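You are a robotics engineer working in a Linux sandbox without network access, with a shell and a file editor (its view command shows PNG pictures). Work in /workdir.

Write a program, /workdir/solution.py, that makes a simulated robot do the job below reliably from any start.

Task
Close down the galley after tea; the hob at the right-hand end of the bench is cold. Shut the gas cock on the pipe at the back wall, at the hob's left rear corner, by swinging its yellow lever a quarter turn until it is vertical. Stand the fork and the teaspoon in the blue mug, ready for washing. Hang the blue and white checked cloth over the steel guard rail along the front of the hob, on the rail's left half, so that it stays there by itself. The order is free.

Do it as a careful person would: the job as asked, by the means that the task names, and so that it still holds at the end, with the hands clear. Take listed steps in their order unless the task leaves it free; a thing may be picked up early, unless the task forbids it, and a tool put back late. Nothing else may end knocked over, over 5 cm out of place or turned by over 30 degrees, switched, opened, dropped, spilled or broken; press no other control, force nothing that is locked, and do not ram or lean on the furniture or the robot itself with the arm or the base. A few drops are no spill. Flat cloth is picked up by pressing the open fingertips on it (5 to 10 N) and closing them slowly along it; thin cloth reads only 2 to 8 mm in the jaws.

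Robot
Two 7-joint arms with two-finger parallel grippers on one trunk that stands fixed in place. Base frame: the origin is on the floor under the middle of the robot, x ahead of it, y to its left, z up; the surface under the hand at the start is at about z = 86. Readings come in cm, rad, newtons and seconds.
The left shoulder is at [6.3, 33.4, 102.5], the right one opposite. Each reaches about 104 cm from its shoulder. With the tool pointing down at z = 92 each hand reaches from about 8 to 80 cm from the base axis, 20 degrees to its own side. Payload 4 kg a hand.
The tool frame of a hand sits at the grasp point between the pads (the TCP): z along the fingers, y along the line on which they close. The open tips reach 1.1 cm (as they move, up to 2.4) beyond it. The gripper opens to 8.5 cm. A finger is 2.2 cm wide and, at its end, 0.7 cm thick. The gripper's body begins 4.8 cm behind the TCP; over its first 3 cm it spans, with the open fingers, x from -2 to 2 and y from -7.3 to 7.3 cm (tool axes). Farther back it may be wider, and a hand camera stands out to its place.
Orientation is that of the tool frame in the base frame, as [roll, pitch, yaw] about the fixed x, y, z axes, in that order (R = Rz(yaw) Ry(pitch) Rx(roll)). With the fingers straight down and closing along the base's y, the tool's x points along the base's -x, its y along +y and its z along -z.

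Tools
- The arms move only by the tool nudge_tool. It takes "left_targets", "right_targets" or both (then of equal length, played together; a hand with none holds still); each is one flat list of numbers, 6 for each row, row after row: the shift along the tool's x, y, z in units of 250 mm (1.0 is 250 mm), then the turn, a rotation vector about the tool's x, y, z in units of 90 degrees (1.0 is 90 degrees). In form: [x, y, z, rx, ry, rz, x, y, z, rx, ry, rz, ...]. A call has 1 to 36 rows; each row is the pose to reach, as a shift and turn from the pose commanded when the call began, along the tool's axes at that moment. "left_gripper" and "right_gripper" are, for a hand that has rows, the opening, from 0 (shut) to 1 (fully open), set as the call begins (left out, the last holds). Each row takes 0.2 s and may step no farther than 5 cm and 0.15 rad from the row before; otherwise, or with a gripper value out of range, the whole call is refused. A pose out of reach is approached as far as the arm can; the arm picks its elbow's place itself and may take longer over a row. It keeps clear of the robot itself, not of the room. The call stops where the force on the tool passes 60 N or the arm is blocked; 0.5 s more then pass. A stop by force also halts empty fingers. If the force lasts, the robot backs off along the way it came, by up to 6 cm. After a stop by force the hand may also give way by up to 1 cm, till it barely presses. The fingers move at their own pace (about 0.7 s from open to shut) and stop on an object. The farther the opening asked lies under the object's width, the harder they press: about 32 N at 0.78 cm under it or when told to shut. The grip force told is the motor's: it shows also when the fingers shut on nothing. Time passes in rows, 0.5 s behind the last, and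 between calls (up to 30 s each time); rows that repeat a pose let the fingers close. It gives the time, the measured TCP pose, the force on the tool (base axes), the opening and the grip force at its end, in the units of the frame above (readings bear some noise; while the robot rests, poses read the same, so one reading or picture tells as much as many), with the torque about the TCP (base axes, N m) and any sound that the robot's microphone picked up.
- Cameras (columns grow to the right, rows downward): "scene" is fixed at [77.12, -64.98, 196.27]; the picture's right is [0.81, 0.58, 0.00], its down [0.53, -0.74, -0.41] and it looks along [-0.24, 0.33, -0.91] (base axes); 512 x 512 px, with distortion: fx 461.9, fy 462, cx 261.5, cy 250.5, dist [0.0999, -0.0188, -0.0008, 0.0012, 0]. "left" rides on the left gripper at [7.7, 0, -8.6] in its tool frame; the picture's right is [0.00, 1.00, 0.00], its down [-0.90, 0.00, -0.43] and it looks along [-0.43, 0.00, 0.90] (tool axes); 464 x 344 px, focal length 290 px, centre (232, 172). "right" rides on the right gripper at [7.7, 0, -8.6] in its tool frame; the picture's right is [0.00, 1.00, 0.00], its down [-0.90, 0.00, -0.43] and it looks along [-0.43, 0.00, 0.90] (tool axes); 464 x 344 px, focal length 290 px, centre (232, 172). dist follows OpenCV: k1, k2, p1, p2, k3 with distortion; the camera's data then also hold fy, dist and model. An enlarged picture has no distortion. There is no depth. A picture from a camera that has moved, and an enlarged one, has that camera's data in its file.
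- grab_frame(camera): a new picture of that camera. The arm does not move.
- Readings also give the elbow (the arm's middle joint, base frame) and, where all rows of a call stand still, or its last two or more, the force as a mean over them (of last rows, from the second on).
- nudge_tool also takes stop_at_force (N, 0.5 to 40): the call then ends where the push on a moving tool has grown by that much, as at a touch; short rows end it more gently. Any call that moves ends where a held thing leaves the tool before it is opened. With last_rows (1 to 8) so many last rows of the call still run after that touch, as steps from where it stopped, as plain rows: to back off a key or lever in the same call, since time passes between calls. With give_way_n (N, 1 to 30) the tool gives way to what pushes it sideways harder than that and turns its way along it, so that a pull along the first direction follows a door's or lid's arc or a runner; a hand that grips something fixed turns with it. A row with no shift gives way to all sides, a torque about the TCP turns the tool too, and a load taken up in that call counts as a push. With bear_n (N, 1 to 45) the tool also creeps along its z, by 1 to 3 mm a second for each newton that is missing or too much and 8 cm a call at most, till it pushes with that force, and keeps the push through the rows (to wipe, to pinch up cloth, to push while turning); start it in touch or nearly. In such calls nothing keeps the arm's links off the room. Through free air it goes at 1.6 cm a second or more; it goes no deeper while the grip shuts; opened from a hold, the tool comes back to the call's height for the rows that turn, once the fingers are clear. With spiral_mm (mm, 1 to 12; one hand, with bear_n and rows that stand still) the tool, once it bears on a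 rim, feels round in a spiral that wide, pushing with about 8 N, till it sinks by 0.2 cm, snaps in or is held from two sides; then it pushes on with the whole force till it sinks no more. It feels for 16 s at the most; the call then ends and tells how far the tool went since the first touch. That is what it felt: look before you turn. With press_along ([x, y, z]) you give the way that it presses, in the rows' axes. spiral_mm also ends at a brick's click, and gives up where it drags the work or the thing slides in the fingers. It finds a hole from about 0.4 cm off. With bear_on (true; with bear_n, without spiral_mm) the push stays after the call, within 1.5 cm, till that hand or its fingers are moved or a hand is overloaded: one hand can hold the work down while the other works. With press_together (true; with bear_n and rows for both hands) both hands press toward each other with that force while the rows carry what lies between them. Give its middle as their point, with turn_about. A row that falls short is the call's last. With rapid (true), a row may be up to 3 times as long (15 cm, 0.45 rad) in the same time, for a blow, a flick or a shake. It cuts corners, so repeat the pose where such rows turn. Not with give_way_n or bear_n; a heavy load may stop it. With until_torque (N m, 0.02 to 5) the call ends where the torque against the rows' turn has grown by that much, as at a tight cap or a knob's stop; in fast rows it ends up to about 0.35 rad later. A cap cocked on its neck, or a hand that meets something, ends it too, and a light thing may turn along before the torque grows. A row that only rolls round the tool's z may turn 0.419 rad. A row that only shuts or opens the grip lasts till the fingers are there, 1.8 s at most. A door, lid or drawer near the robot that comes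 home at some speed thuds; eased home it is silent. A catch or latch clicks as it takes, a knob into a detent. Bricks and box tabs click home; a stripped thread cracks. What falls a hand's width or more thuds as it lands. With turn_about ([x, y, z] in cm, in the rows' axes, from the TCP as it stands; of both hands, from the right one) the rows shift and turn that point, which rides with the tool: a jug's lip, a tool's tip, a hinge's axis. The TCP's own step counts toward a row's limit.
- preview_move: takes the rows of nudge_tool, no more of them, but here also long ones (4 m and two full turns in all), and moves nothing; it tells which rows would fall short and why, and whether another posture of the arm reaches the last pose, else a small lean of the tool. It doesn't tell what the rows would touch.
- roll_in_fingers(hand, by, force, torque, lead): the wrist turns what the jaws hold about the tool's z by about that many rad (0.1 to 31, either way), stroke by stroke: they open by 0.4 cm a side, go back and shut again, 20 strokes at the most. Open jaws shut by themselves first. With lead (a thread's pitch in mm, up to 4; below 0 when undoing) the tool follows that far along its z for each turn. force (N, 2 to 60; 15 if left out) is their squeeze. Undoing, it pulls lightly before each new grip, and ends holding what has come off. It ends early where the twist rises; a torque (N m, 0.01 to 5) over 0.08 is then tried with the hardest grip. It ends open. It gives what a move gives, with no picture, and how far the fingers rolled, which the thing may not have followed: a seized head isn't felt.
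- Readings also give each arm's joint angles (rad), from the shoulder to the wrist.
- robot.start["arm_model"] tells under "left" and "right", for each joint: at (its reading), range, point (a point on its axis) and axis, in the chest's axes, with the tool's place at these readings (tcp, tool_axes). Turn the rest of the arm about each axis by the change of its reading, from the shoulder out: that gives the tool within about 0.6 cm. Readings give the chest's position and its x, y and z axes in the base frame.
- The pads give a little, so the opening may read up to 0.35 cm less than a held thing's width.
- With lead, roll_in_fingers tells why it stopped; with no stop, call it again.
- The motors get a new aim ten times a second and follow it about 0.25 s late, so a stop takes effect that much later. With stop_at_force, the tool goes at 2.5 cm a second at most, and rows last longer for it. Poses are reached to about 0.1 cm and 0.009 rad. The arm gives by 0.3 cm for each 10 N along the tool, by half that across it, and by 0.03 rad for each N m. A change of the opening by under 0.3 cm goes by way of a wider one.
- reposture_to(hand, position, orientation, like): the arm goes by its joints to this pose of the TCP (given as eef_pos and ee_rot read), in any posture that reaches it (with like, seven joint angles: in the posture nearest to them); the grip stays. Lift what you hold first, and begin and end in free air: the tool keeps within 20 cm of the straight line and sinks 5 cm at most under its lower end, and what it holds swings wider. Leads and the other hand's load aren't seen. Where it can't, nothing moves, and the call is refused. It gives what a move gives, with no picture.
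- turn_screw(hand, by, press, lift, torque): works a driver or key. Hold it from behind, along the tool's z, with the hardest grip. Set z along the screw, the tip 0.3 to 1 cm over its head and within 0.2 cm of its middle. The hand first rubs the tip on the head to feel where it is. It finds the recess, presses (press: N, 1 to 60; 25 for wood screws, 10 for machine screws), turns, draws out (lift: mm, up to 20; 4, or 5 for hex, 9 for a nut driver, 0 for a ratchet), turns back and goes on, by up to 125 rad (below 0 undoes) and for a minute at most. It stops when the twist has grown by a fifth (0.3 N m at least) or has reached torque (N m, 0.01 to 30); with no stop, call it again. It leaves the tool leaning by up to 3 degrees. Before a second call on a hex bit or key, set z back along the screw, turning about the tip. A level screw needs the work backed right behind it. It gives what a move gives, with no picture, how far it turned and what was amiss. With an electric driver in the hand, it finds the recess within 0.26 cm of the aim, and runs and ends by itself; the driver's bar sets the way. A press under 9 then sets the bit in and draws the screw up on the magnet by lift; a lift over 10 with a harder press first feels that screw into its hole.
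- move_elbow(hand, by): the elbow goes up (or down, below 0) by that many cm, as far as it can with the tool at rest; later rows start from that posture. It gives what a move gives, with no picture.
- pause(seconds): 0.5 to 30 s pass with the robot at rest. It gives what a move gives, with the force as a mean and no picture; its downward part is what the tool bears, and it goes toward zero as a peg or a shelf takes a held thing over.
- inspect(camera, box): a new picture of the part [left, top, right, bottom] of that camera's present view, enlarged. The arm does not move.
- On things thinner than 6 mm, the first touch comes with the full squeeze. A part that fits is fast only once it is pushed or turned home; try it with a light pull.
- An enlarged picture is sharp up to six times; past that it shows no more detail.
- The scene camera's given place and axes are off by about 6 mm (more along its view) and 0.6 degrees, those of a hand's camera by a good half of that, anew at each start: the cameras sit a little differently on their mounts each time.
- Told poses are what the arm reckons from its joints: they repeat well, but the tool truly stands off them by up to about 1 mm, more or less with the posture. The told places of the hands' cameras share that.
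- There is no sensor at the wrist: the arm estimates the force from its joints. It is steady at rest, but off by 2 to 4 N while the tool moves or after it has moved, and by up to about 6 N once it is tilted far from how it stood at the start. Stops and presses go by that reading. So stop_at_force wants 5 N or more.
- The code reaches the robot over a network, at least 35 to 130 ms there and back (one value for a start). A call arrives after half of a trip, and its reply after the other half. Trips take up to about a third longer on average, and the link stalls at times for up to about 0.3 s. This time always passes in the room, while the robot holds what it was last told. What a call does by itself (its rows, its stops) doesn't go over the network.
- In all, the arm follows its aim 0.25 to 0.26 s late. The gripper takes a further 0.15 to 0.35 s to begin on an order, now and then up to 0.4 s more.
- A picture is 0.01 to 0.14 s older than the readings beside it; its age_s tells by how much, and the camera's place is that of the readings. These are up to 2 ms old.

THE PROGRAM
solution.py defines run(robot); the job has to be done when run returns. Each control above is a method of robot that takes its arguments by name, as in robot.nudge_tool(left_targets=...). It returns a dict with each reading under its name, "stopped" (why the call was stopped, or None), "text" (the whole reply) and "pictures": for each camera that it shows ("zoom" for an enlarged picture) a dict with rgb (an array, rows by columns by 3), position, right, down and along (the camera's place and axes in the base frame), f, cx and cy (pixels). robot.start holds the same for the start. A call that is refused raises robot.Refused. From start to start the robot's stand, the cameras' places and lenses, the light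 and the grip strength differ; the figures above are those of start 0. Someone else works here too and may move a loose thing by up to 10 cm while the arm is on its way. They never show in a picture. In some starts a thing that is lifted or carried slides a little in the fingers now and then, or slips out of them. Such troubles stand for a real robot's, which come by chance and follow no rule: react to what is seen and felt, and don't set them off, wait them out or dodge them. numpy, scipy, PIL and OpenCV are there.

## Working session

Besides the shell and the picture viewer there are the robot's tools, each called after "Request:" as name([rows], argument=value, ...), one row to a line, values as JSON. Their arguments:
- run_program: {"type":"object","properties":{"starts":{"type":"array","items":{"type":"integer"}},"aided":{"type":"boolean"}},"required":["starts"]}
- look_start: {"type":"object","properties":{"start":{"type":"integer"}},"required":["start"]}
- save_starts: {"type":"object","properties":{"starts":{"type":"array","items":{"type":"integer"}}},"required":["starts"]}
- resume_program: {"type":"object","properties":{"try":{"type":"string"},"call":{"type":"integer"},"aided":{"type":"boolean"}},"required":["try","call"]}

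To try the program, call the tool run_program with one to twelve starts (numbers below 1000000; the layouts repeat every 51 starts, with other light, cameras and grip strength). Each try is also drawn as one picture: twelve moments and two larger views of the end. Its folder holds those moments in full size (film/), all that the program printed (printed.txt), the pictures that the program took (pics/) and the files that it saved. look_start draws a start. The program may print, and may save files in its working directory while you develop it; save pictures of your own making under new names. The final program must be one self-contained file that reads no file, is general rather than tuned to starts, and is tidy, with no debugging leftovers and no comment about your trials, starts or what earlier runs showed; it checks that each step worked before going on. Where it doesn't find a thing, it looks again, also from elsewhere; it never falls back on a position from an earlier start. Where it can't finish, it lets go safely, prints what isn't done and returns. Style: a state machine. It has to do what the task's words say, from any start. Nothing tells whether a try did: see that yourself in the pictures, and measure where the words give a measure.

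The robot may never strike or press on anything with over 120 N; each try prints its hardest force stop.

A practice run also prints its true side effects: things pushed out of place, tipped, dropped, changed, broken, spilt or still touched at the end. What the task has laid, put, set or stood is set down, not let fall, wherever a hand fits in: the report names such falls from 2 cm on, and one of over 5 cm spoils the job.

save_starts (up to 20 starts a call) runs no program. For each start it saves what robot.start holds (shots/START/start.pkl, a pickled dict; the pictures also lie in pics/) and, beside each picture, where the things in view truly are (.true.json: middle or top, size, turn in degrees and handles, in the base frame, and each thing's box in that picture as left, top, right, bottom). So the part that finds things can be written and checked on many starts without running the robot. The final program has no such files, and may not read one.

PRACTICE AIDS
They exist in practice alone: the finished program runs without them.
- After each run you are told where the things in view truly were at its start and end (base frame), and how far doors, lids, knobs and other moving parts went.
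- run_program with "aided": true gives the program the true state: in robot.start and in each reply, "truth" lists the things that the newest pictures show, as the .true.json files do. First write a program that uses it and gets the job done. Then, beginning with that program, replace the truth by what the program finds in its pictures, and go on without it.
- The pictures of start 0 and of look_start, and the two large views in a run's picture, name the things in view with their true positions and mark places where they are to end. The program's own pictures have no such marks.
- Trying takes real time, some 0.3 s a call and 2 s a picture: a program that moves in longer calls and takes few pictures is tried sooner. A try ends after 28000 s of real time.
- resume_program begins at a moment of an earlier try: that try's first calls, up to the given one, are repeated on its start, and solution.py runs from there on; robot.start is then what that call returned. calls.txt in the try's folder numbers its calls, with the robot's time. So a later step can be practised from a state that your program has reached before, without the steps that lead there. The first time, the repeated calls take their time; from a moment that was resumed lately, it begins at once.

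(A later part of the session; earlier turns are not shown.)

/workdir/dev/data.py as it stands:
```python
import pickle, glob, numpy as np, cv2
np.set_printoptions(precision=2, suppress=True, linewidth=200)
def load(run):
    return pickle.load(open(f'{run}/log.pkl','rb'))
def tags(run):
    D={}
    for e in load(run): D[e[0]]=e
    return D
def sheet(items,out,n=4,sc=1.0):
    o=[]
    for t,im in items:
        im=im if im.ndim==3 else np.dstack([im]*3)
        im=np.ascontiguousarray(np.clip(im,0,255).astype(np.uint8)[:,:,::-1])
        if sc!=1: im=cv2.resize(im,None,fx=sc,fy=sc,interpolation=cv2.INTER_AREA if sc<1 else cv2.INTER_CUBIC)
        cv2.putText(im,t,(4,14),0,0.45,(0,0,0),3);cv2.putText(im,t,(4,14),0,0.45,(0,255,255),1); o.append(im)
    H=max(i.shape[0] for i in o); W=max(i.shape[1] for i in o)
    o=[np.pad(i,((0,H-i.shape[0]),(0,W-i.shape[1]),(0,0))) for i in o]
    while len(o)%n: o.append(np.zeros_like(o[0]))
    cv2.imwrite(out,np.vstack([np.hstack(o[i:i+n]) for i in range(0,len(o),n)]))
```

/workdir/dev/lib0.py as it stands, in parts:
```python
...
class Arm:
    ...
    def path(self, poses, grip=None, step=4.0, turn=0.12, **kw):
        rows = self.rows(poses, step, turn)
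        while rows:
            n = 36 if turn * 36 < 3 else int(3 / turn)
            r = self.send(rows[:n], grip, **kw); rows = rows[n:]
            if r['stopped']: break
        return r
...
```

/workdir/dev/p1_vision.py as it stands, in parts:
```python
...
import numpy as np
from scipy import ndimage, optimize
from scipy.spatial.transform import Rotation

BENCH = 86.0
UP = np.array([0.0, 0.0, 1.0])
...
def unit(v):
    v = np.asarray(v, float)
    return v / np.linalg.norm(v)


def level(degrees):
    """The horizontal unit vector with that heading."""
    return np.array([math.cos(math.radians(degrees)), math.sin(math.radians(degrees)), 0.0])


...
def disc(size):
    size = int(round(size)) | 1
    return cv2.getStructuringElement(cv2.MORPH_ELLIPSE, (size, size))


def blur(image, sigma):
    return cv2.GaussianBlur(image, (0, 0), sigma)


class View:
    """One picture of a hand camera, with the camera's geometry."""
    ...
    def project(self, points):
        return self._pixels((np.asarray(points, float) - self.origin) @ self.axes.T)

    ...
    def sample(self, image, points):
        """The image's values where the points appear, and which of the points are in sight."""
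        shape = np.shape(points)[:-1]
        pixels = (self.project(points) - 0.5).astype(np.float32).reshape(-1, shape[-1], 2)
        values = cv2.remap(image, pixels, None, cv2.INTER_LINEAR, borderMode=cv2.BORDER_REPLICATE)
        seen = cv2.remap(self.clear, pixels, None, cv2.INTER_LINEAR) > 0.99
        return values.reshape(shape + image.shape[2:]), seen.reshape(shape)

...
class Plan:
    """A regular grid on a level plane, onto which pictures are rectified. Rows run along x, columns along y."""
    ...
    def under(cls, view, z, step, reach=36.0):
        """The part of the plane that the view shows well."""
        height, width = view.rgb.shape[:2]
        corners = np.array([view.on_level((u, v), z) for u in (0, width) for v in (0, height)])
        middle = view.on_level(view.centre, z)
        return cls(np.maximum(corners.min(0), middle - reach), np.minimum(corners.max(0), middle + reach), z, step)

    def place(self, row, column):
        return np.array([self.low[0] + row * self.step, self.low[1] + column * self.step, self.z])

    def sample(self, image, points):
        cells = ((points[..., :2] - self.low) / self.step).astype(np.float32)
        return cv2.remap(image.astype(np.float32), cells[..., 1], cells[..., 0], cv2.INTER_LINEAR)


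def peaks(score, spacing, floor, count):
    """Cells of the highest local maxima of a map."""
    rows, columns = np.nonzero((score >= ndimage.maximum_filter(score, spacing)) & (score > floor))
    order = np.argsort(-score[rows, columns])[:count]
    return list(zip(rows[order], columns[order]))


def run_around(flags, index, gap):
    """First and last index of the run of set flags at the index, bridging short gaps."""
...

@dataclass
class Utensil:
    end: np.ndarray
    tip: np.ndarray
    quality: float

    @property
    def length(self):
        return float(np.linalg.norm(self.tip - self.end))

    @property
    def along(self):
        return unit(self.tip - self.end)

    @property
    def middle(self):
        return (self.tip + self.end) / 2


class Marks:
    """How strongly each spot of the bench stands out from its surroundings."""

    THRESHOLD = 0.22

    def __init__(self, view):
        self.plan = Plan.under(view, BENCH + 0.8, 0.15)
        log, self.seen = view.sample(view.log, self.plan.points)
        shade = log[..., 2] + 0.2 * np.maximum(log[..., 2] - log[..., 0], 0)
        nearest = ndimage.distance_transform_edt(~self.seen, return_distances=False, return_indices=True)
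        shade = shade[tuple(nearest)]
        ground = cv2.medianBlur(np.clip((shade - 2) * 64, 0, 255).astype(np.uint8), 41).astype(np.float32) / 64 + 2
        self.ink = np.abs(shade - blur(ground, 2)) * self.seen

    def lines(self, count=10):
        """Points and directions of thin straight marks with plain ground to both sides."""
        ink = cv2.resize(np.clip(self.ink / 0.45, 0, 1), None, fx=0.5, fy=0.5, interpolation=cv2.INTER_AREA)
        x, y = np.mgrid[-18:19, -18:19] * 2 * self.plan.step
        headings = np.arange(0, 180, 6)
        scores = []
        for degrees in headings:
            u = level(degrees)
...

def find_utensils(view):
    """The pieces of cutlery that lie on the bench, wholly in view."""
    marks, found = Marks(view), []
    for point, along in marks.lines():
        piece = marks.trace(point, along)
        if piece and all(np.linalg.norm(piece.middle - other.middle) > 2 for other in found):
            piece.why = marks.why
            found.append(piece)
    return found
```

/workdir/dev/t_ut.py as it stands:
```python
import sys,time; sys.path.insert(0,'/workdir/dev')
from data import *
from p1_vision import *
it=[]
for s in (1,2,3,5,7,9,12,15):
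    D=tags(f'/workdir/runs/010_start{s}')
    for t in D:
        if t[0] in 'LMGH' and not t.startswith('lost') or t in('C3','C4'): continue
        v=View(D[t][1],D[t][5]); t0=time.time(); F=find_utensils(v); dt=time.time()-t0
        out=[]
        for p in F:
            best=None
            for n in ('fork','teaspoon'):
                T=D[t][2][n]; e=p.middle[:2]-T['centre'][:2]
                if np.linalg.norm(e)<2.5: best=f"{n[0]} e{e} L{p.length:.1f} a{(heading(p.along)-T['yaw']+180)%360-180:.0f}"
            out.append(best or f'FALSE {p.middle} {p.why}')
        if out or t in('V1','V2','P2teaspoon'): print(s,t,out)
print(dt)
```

View /workdir/dev/s1.png

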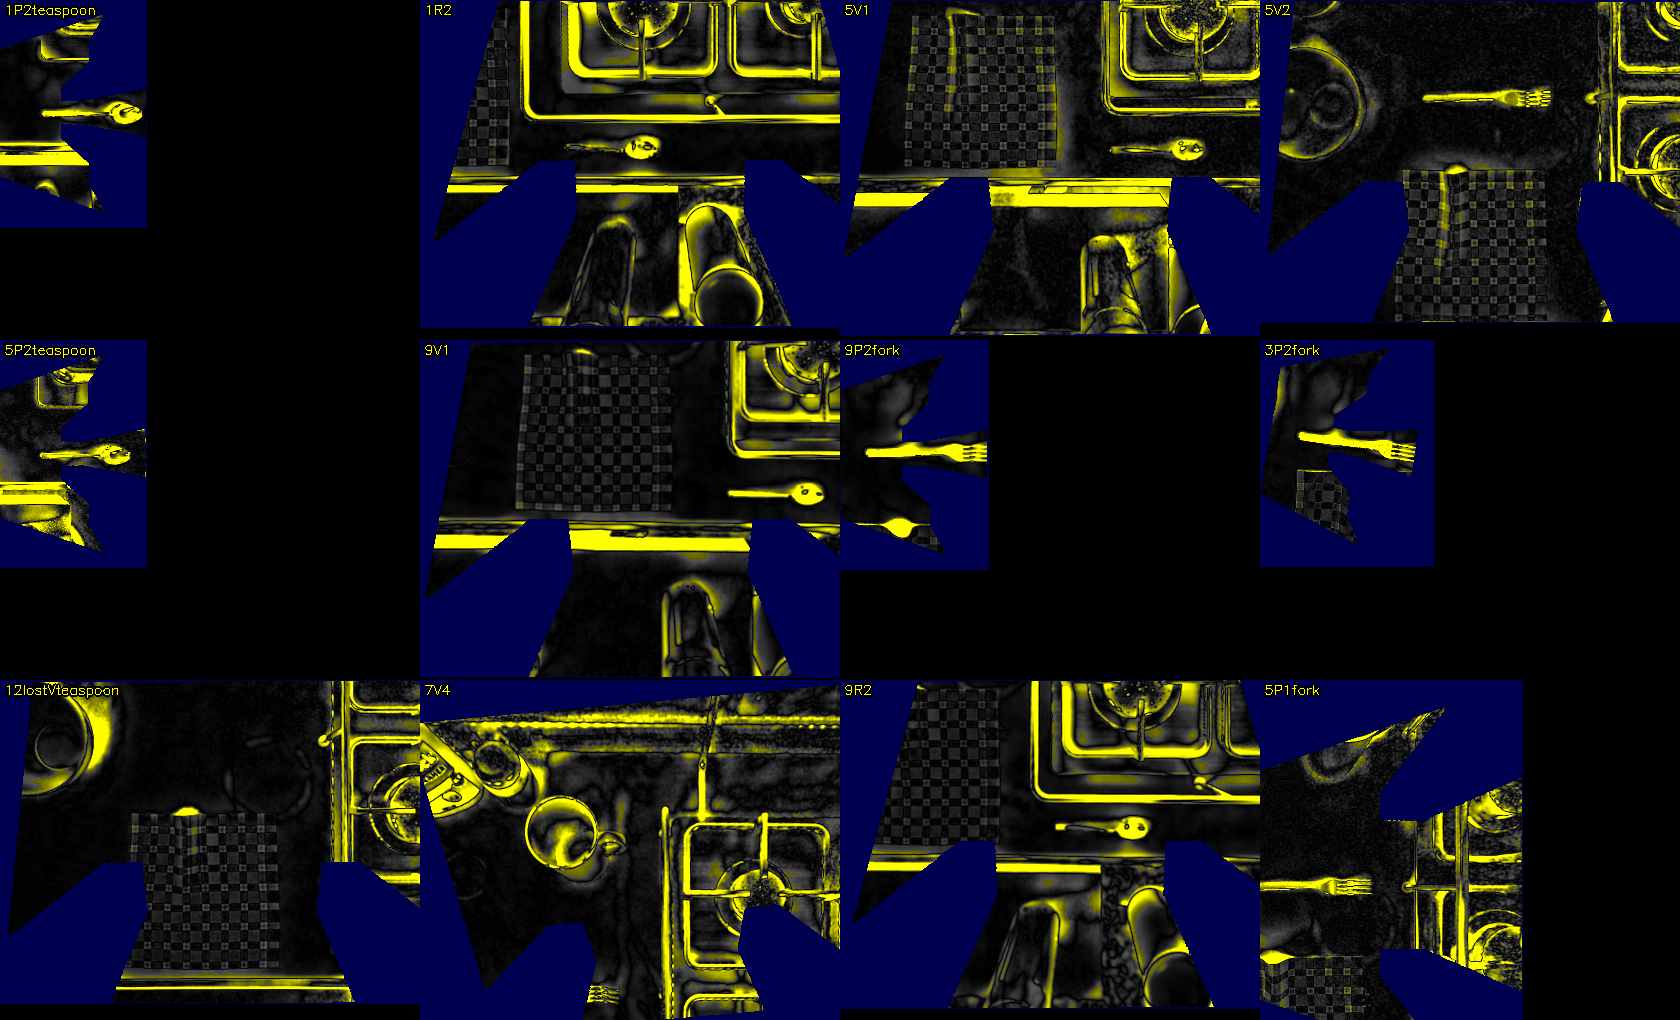

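```bash
cd /workdir/dev; python3 - <<'E'
s=open('p1_vision.py').read()
i=s.index('@dataclass\nclass Utensil')
s=s[:i]+'''@dataclass
class Stroke:
    """A thin straight mark on the bench. For cutlery, end is the handle's end and tip the head's."""

    end: np.ndarray
    tip: np.ndarray
    widths: np.ndarray = None
    whole: bool = True
    flaw: float = 0.0

    @property
    def length(self):
        return float(np.linalg.norm(self.tip - self.end))

    @property
    def along(self):
        return unit(self.tip - self.end)

    @property
    def middle(self):
        return (self.tip + self.end) / 2

    def head_first(self):
        third = len(self.widths) // 3
        return self.widths[:third].mean() > self.widths[-third:].mean()

    def turned(self):
        return Stroke(self.tip, self.end, self.widths[::-1], self.whole, self.flaw)

    def is_cutlery(self):
        count = len(self.widths)
        handle, head = self.widths[count // 20:count * 11 // 20], np.median(self.widths[count * 15 // 20:count * 19 // 20])
        return self.whole and self.flaw < 1 and np.median(handle) > 0.3 and max(np.percentile(handle, 85) + 0.4, 1.7) < head < 3.8


class Marks:
    """How strongly each spot of the bench stands out from its surroundings, in a shade that ignores blue checks."""

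    def __init__(self, view):
        self.plan = Plan.under(view, BENCH + 0.8, 0.15)
        log, self.seen = view.sample(view.log, self.plan.points)
        shade = log[..., 2] + 0.17 * np.maximum(log[..., 2] - log[..., 0], 0)
        nearest = ndimage.distance_transform_edt(~self.seen, return_distances=False, return_indices=True)
        shade = shade[tuple(nearest)]
        ground = cv2.medianBlur(np.clip((shade - 2) * 64 + 0.5, 0, 255).astype(np.uint8), 41).astype(np.float32) / 64 + 2
        self.ink = cv2.morphologyEx(np.abs(shade - blur(ground, 2)), cv2.MORPH_CLOSE, disc(3)) * self.seen

    def lines(self, count=12):
        """Points and directions of thin straight marks with plain ground to both sides."""
        ink = cv2.resize(np.clip(self.ink / 0.4, 0, 1), None, fx=0.5, fy=0.5, interpolation=cv2.INTER_AREA)
        x, y = np.mgrid[-18:19, -18:19] * 2 * self.plan.step
        headings = np.arange(0, 180, 6)
        scores = []
        for degrees in headings:
            u = level(degrees)
            inside, across = np.abs(x * u[0] + y * u[1]) < 4.8, np.abs(y * u[0] - x * u[1])
            core, flanks = inside & (across < 0.4), inside & (np.abs(across - 2.1) < 0.5)
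            scores.append(cv2.filter2D(ink, -1, (core / core.sum() - 1.5 * flanks / flanks.sum()).astype(np.float32)))
        best, turn = np.max(scores, 0), np.argmax(scores, 0)
        return [(self.plan.place(2 * r + 0.5, 2 * c + 0.5), level(headings[turn[r, c]])) for r, c in peaks(best, 15, 0.2, count)]

    def trace(self, point, along):
        """Follows the mark at the point to its two ends."""
        s, t = np.arange(-24, 24.05, 0.1), np.arange(-3.0, 3.05, 0.1)
        for _ in range(3):
            across = np.cross(UP, along)
            strip = point + s[:, None, None] * along + t[None, :, None] * across
            ink, seen = self.plan.sample(self.ink, strip), self.plan.sample(self.seen, strip) > 0.5
            ground = min(np.percentile(ink[np.abs(s) < 5][:, side * t > 1.6], 85) for side in (-1, 1))
            strongest = ink[:, np.abs(t) < 0.85].max(1)
            run = run_around(strongest > np.clip(2.5 * ground, 0.13, 0.28), len(s) // 2, 7)
            if run is None:
                return None
            bold = min(max(0.3 * np.median(strongest[run[0]:run[1] + 1]), 2.5 * ground, 0.16), 0.3)
            rows = run[0] + np.nonzero(strongest[run[0]:run[1] + 1] > bold)[0]
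            if len(rows) < 50 or rows[-1] - rows[0] > 250:
                return None
            weights = np.minimum(ink[rows], 2.5 * bold) * (ink[rows] > bold) * (np.abs(t) < 1.75)
            middles = weights @ t / weights.sum(1)
            slope, offset = np.polyfit(s[rows], middles, 1)
            half, centre = (s[rows[-1]] - s[rows[0]]) / 2, (s[rows[-1]] + s[rows[0]]) / 2
            point, along = point + centre * along + (offset + slope * centre) * across, unit(along + slope * across)
        marked = ink[rows[0]:rows[-1] + 1] > bold
        near = marked & (np.abs(t) < 2.05)
        widths = np.maximum(np.max(near * (4 + t), 1) + np.max(near * (4 - t), 1) - 8, 0)
        clutter = sorted(marked[:, side * t > 2.05].mean() for side in (-1, 1))
        bend = np.std(middles - offset - slope * s[rows])
        whole = seen[max(rows[0] - 6, 0):rows[-1] + 7][:, np.abs(t) < 0.5].all()
        self.why = np.round([2*half, *clutter, bend, ground, bold],2)
        flaw = max(bend / 0.3, clutter[0] / 0.12, clutter[1] / 0.6)
        return Stroke(point - half * along, point + half * along, ndimage.median_filter(widths, 9), whole, flaw)


def find_cutlery(view):
    """The pieces of cutlery that lie on the bench, wholly in view."""
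    marks, found = Marks(view), []
    for point, along in marks.lines():
        stroke = marks.trace(point, along)
        if stroke is None:
            continue
        stroke = stroke.turned() if stroke.head_first() else stroke
        if stroke.is_cutlery() and all(np.linalg.norm(stroke.middle - other.middle) > 2 for other in found):
            stroke.why = marks.why
            found.append(stroke)
    return found
'''
open('p1_vision.py','w').write(s)
E
sed -i 's/find_utensils/find_cutlery/; s/a{(heading(p.along)-T\[.yaw.\]+180)%360-180:.0f}"/a{(heading(p.along)-T["yaw"]+180)%360-180:.0f} {p.why[1:]}"/' t_ut.py; sed -i 's/T\["yaw"\]/T[Y]/; s/^it=\[\]/Y="yaw"/' t_ut.py; python3 t_ut.py
```

```text
1 V1 ['t e[0.19 0.1 ] L14.2 a0 [0.   0.   0.07 0.05 0.16]']
1 V2 ['f e[0.19 0.29] L19.8 a0 [0.   0.   0.16 0.02 0.25]']
1 V3 ['f e[0.08 0.07] L19.8 a-0 [0.   0.   0.14 0.02 0.23]', 'FALSE [ 93.73 -32.01  86.8 ] [12.9   0.06  0.08  0.25  0.18  0.3 ]']
1 V4 ['FALSE [ 93.85 -31.86  86.8 ] [11.    0.03  0.18  0.24  0.15  0.3 ]']
1 P2teaspoon []
2 V1 ['t e[0.12 0.37] L13.8 a-0 [0.   0.   0.09 0.07 0.24]']
2 R2 ['t e[ 0.1  -1.41] L11.1 a1 [0.   0.   0.26 0.12 0.3 ]']
2 V2 ['f e[0.01 0.13] L19.4 a-0 [0.   0.   0.17 0.03 0.23]']
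2 P2teaspoon ['t e[-0.09  0.11] L14.0 a0 [0.   0.   0.18 0.1  0.3 ]']
3 V1 ['t e[-0.18  0.23] L14.0 a-0 [0.   0.   0.1  0.04 0.3 ]']
3 R4 ['t e[-0.08 -0.68] L13.8 a-1 [0.   0.   0.23 0.03 0.3 ]']
3 V2 ['f e[-0.17 -0.  ] L19.6 a0 [0.   0.   0.07 0.02 0.3 ]', 'FALSE [55.55  3.02 86.8 ] [7.2  0.   0.04 0.18 0.07 0.17]']
3 P2teaspoon ['t e[-0.01 -0.3 ] L14.2 a0 [0.   0.   0.16 0.05 0.3 ]']
5 V1 ['t e[0.42 0.39] L14.2 a0 [0.   0.   0.08 0.05 0.16]']
5 R2 ['t e[0.39 0.1 ] L13.7 a0 [0.   0.   0.18 0.05 0.28]']
5 R1 ['FALSE [ 42.08 -43.94  86.8 ] [22.6   0.11  0.25  0.25  0.1   0.28]']
5 V2 ['f e[0.12 0.04] L19.2 a-0 [0.   0.   0.12 0.04 0.23]']
5 P2teaspoon ['t e[-0.16  0.64] L13.4 a-0 [0.   0.   0.2  0.04 0.3 ]']
7 V1 ['t e[0.57 0.4 ] L13.8 a-1 [0.   0.   0.14 0.08 0.23]']
7 V2 ['f e[0.45 0.28] L19.2 a-0 [0.   0.   0.14 0.02 0.28]']
7 P2teaspoon ['t e[-0.24  0.17] L14.1 a0 [0.   0.   0.2  0.06 0.3 ]']
9 V1 ['t e[-0.13 -0.54] L14.2 a-1 [0.   0.   0.11 0.04 0.3 ]']
9 R2 ['FALSE [ 31.07 -47.85  86.8 ] [9.3  0.   0.   0.19 0.16 0.3 ]']
9 R4 ['t e[ 0.23 -1.58] L12.6 a-0 [0.   0.   0.2  0.05 0.25]']
9 V2 ['f e[ 0.07 -0.54] L19.8 a-1 [0.   0.   0.2  0.02 0.28]']
9 P2teaspoon ['t e[ 0.21 -0.17] L14.8 a0 [0.   0.   0.21 0.08 0.3 ]']
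12 V1 ['t e[0.02 0.42] L14.0 a0 [0.   0.   0.08 0.06 0.3 ]']
12 R2 ['t e[0.03 0.16] L13.8 a0 [0.   0.   0.18 0.15 0.3 ]']
12 R4 ['t e[-0.13 -0.28] L14.0 a-0 [0.   0.   0.21 0.05 0.25]']
12 V2 ['f e[0.05 0.07] L19.6 a-0 [0.   0.   0.15 0.03 0.3 ]']
12 P2teaspoon []
15 V1 ['t e[0.19 0.14] L14.1 a0 [0.   0.   0.09 0.04 0.19]']
15 R4 ['t e[-0.08 -0.41] L14.0 a-0 [0.   0.   0.22 0.05 0.22]']
15 V2 ['f e[0.08 0.06] L19.6 a0 [0.   0.   0.14 0.02 0.24]']
15 P2teaspoon ['t e[-0.06 -0.33] L14.7 a0 [0.   0.   0.16 0.07 0.29]']
0.24736428260803223
```

```bash
cd /workdir/dev; cat >> p1_vision.py <<'E'


# ---------------------------------------------------------------- cloth

def blueness(view):
    """Blue against red, from the picture's own white."""
    blue = view.log[..., 2] - view.log[..., 0]
    light = view.log.min(2)
    return blue - np.median(blue[light >= np.percentile(light, 65)])


def checked(view, points, step):
    """Which points of a grid show blue and white checks, and which are in sight at all."""
    blue, seen = view.sample(blur(blueness(view), 0.7), points)
    blue = blur(blue, 0.15 / step)
    white = cv2.morphologyEx(blue, cv2.MORPH_OPEN, disc(3.4 / step))
    stripes = (blue - white > 0.14) & (blue > 0.05) & (np.abs(white) < 0.5) & seen
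    stripes = cv2.morphologyEx(stripes.astype(np.uint8), cv2.MORPH_OPEN, disc(0.5 / step))
    filled = cv2.morphologyEx(stripes, cv2.MORPH_CLOSE, disc(2.4 / step), borderValue=0)
    core = cv2.morphologyEx(filled, cv2.MORPH_OPEN, disc(3.0 / step), borderValue=0)
    return (cv2.dilate(core, disc(1.6 / step)) & filled).astype(bool) & seen, seen


def largest(mask):
    labels, count = ndimage.label(mask)
    return labels == 1 + np.argmax(np.bincount(labels.ravel())[1:]) if count else mask
E
cat > /tmp/a.py <<'E'
import sys; sys.path.insert(0,'/workdir/dev')
from data import *
from p1_vision import *
it=[]
for s in (1,5,9,7):
  for t in ['V1','V2','V3','C1','C2','E1','E2']:
    D=tags(f'/workdir/runs/010_start{s}')
    v=View(D[t][1],D[t][5]); P=Plan.under(v,BENCH+.3 if t[0]!='E' else 92,0.2); m,seen=checked(v,P.points,.2); im,_=v.sample(v.rgb,P.points); im[~seen]=0
    im[cv2.morphologyEx(m.astype(np.uint8),cv2.MORPH_GRADIENT,np.ones((2,2)))>0]=(0,255,0)
    im=im[::-1,::-1]; k=240/im.shape[1]
    it.append((f'{s}{t}',cv2.resize(im,None,fx=k,fy=k,interpolation=cv2.INTER_AREA)[:230]))
sheet(it,'s1.png',7,1)
E
python3 /tmp/a.py
```

```text
(no output)
```

View /workdir/dev/s1.png

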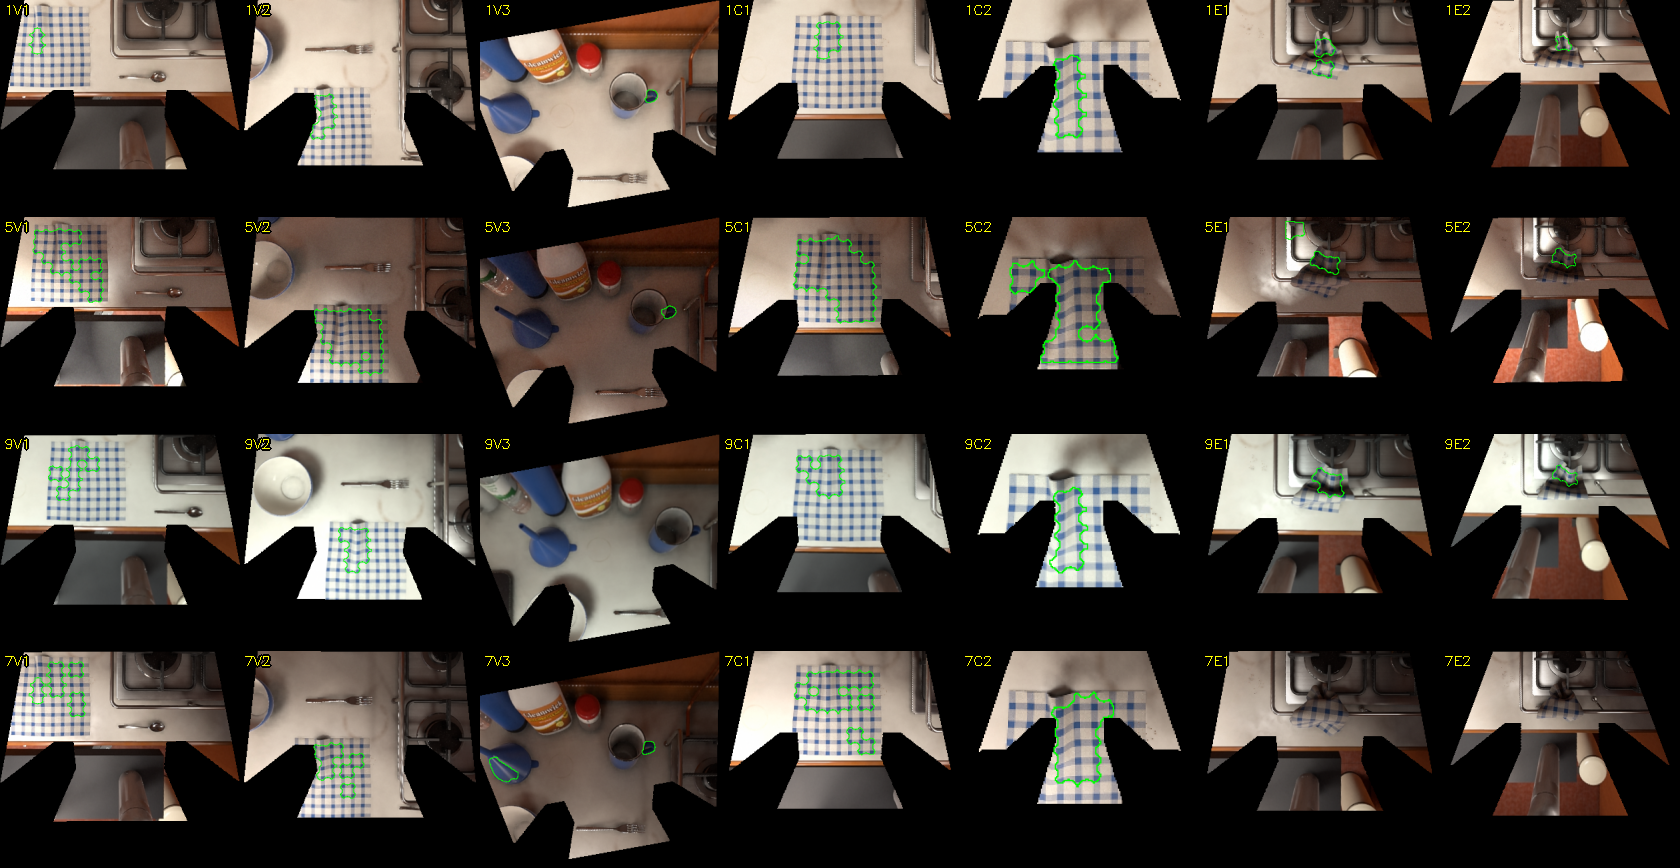

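```bash
cd /workdir/dev; cat > /tmp/a.py <<'E'
import sys; sys.path.insert(0,'/workdir/dev')
from data import *
from p1_vision import *
it=[]
for s in (1,5,9,7):
  for t in ['V1','V3','E1','C3','C4']:
    D=tags(f'/workdir/runs/010_start{s}')
    v=View(D[t][1],D[t][5] if t[0]!='C' else 8.5); b=blur(blueness(v),.7)
    im=np.dstack([np.clip(-b*300,0,255),np.clip(b*600,0,255),np.clip(b*1500,0,255)])
    it.append((f'{s}{t}',im))
    if t=='V1':
        P=Plan.under(v,86.3,.2); c=np.array(D[t][2]['dish cloth']['centre']); 
        for dx in (0,1.4):
            pts=c+np.array([[dx,y,0] for y in np.arange(-14,0,.35)]); print(s,v.sample(b,pts)[0])
sheet(it,'s1.png',5,.72)
E
python3 /tmp/a.py
```

```text
1 [-0.01 -0.01 -0.01 -0.   -0.   -0.   -0.01 -0.    0.01  0.03  0.04  0.04  0.04  0.1   0.28  0.34  0.28  0.09  0.05  0.05  0.05  0.07  0.21  0.38  0.38  0.2   0.06  0.06  0.06  0.06  0.12  0.34  0.42
  0.32  0.12  0.08  0.07  0.08  0.09  0.28]
1 [-0.01 -0.01 -0.01 -0.01 -0.01 -0.   -0.01 -0.01 -0.01  0.    0.01  0.01  0.    0.03  0.12  0.15  0.13  0.04  0.01  0.01  0.01  0.01  0.07  0.14  0.14  0.08  0.02  0.    0.    0.    0.02  0.1   0.14
  0.12  0.05  0.02  0.01  0.02  0.02  0.07]
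5 [-0.05 -0.05 -0.04 -0.04 -0.04 -0.04 -0.03 -0.05 -0.13 -0.12 -0.1  -0.11 -0.03  0.21  0.31  0.22 -0.01 -0.06 -0.05 -0.06 -0.02  0.22  0.38  0.31  0.03 -0.03 -0.02 -0.03 -0.01  0.24  0.43  0.36  0.08
 -0.02 -0.01 -0.01  0.01  0.22  0.54  0.53]
5 [-0.07 -0.07 -0.07 -0.07 -0.07 -0.07 -0.06 -0.08 -0.21 -0.19 -0.2  -0.19 -0.15 -0.06  0.   -0.02 -0.11 -0.15 -0.14 -0.14 -0.12 -0.04  0.03  0.02 -0.07 -0.12 -0.13 -0.12 -0.11 -0.04  0.04  0.04 -0.03
 -0.1  -0.1  -0.1  -0.1  -0.05  0.03  0.04]
9 [0.   0.   0.   0.   0.   0.01 0.04 0.06 0.07 0.06 0.07 0.17 0.35 0.36 0.22 0.09 0.06 0.07 0.07 0.1  0.27 0.38 0.32 0.12 0.07 0.07 0.07 0.08 0.2  0.39 0.38 0.2  0.08 0.07 0.08 0.08 0.15 0.37 0.46
 0.35]
9 [-0.    0.    0.    0.   -0.    0.    0.01  0.01  0.01  0.01  0.01  0.05  0.14  0.16  0.12  0.03  0.01  0.01  0.01  0.02  0.1   0.15  0.14  0.06  0.01  0.    0.01  0.01  0.06  0.14  0.15  0.1   0.03
  0.01  0.01  0.01  0.04  0.12  0.15  0.12]
7 [-0.01 -0.01 -0.01 -0.01 -0.   -0.01 -0.01 -0.01 -0.03 -0.03 -0.03 -0.03 -0.03  0.04  0.11  0.12  0.05 -0.02 -0.02 -0.02 -0.02  0.01  0.09  0.12  0.1   0.01 -0.02 -0.01 -0.01 -0.01  0.07  0.13  0.13
  0.05 -0.01 -0.01 -0.01 -0.    0.04  0.12]
7 [-0.01 -0.01 -0.01 -0.01 -0.01 -0.01 -0.01 -0.01  0.02  0.06  0.07  0.07  0.07  0.19  0.52  0.57  0.39  0.11  0.06  0.06  0.07  0.11  0.39  0.53  0.46  0.16  0.07  0.06  0.06  0.07  0.22  0.48  0.47
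  0.24  0.08  0.07  0.07  0.07  0.13  0.39]
```

View /workdir/dev/s1.png

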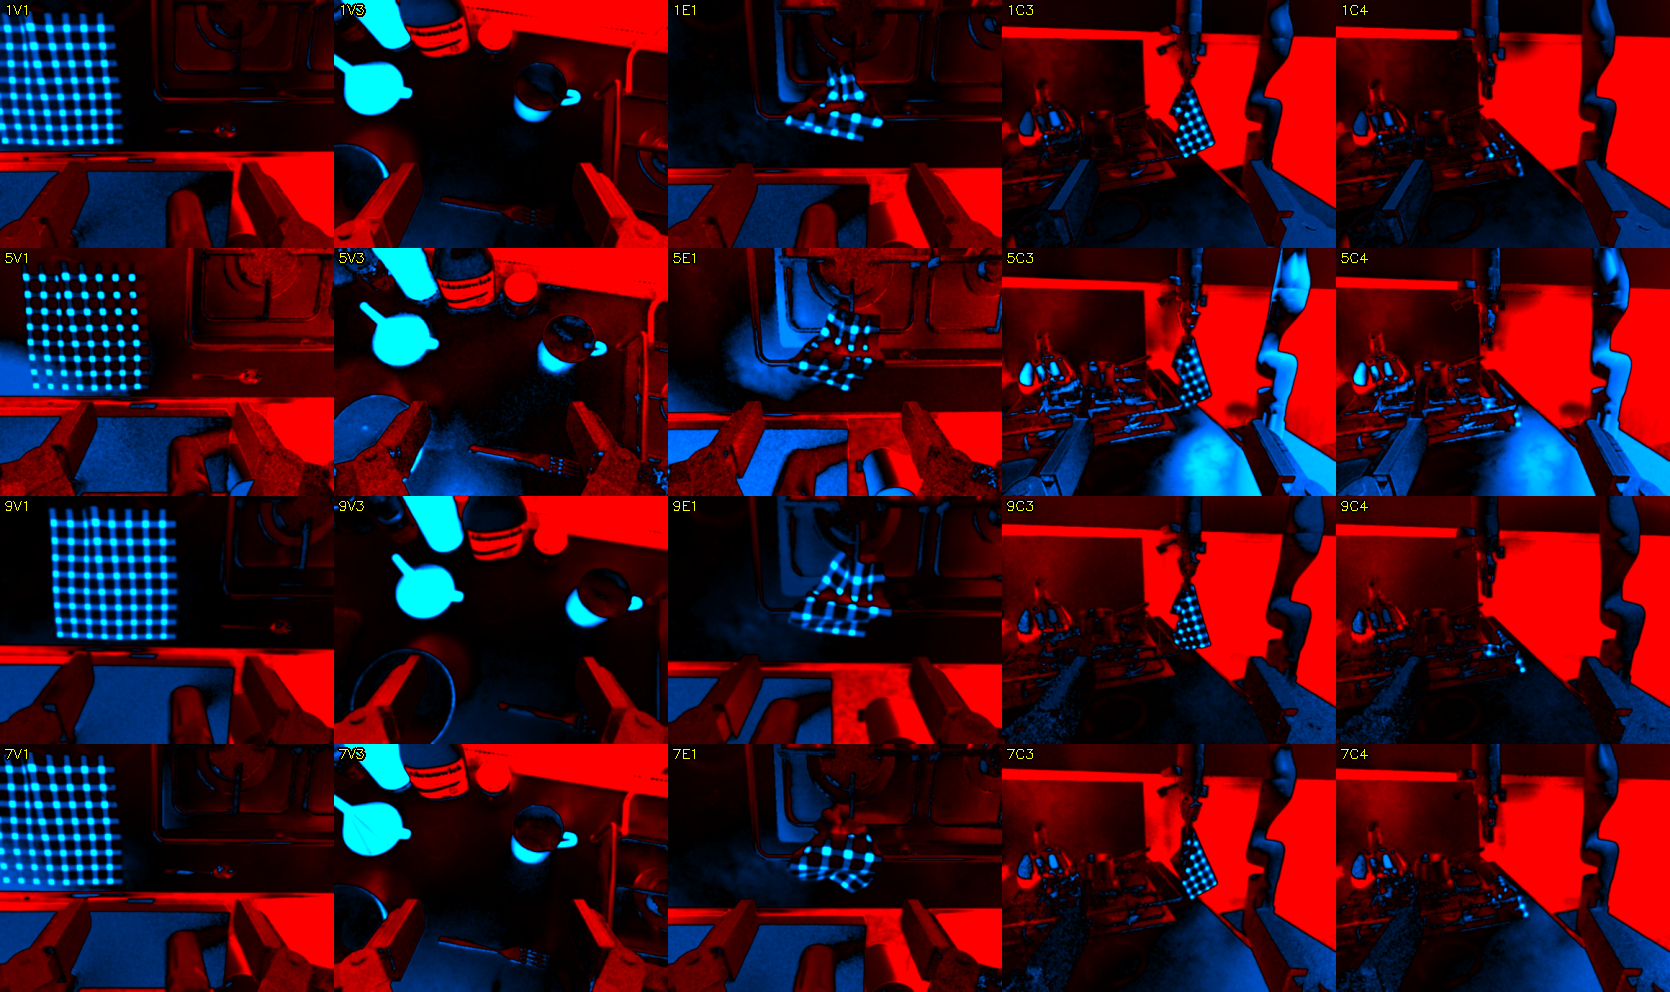

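```bash
cd /workdir/dev; python3 - <<'E'
s=open('p1_vision.py').read()
i=s.index('def checked(view')
s=s[:i]+'''def check_dots(view, points, step):
    """The largest group of the cloth's dark blue squares, as points of the given grid."""
    blue, seen = view.sample(blueness(view), points)
    fine = blur(blue, 0.35 / step)
    reach = int(round(1.1 / step))
    around = [np.roll(fine, (round(reach * u[0]), round(reach * u[1])), (0, 1)) for u in map(level, range(0, 360, 45))]
    rise = fine - np.max([(around[i] + around[i + 4]) / 2 for i in range(4)], 0)
    rise[(fine < 0.1) | (fine < np.max(around, 0)) | ~ndimage.binary_erosion(seen, iterations=3)] = 0
    dots = np.array([points[cell] for cell in peaks(rise, int(1.6 / step), 0.06, 200)]).reshape(-1, 3)
    if not len(dots):
        return dots
    _, groups = csgraph.connected_components(spatial.distance_matrix(dots, dots) < 4.7)
    return dots[groups == np.argmax(np.bincount(groups))]


# ---------------------------------------------------------------- guard rail

@dataclass
class Rail:
    left: np.ndarray
    right: np.ndarray

    @property
    def inward(self):
        """The level direction from the rail toward the hob."""
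        return np.cross(UP, unit(self.right - self.left))

    def at(self, share):
        return self.left + share * (self.right - self.left)


def bar_strength(views, points, step):
    """Evidence, common to all views that see the place, for a thin bar running along the grid's rows."""
    maps, sights = [], []
    for view in views:
        shade, seen = view.sample(view.log.mean(2), points)
        edges = np.minimum(np.abs(np.gradient(cv2.blur(shade, (int(1.5 / step), 1)), axis=0)) / step, 1.5)
        maps.append(np.where(seen, cv2.blur(edges, (1, int(1.3 / step) | 1)), np.inf))
        sights.append(seen)
    enough = np.sum(sights, 0) >= 2
    return np.where(enough, np.min(maps, 0), 0).astype(np.float32), enough
'''
s=s.replace("from scipy import ndimage, optimize\n","from scipy import ndimage, optimize, spatial\nfrom scipy.sparse import csgraph\n")
open('p1_vision.py','w').write(s)
E
cat > /tmp/a.py <<'E'
import sys; sys.path.insert(0,'/workdir/dev')
from data import *
from p1_vision import *
it=[]
for s in (1,5,9,7):
  for t in ['V1','V2','V3','C1','C2','E1','E2']:
    D=tags(f'/workdir/runs/010_start{s}')
    v=View(D[t][1],D[t][5]); P=Plan.under(v,BENCH+.3 if t[0]!='E' else 92,0.2); d=check_dots(v,P.points,.2); im=v.rgb.copy()
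    for p in v.project(d): cv2.circle(im,(int(p[0]),int(p[1])),4,(0,255,0),-1)
    it.append((f'{s}{t} {len(d)}',im))
sheet(it,'s1.png',7,.52)
it=[]
for s in (1,2,3,5,7,9,12,15):
    D=tags(f'/workdir/runs/010_start{s}')
    V=[View(D[t][1],D[t][5]) for t in ['V1','R2','R4','R3','R1']]
    P=Plan((24,-95),(56,-10),94.4,.2); b,e=bar_strength(V,P.points,.2)
    it.append((f'{s}',(b*250)[::-1,::-1]))
    Z=np.arange(88,101,.2); prof=np.array([bar_strength(V,Plan((24,-95),(56,-10),z,.2).points,.2)[0].mean(1) for z in Z])
    it.append((f'{s}',cv2.resize(prof[::-1]*500,None,fx=2.5,fy=2.4)))
sheet(it,'s2.png',4,1)
E
python3 /tmp/a.py
```

```text
(no output)
```

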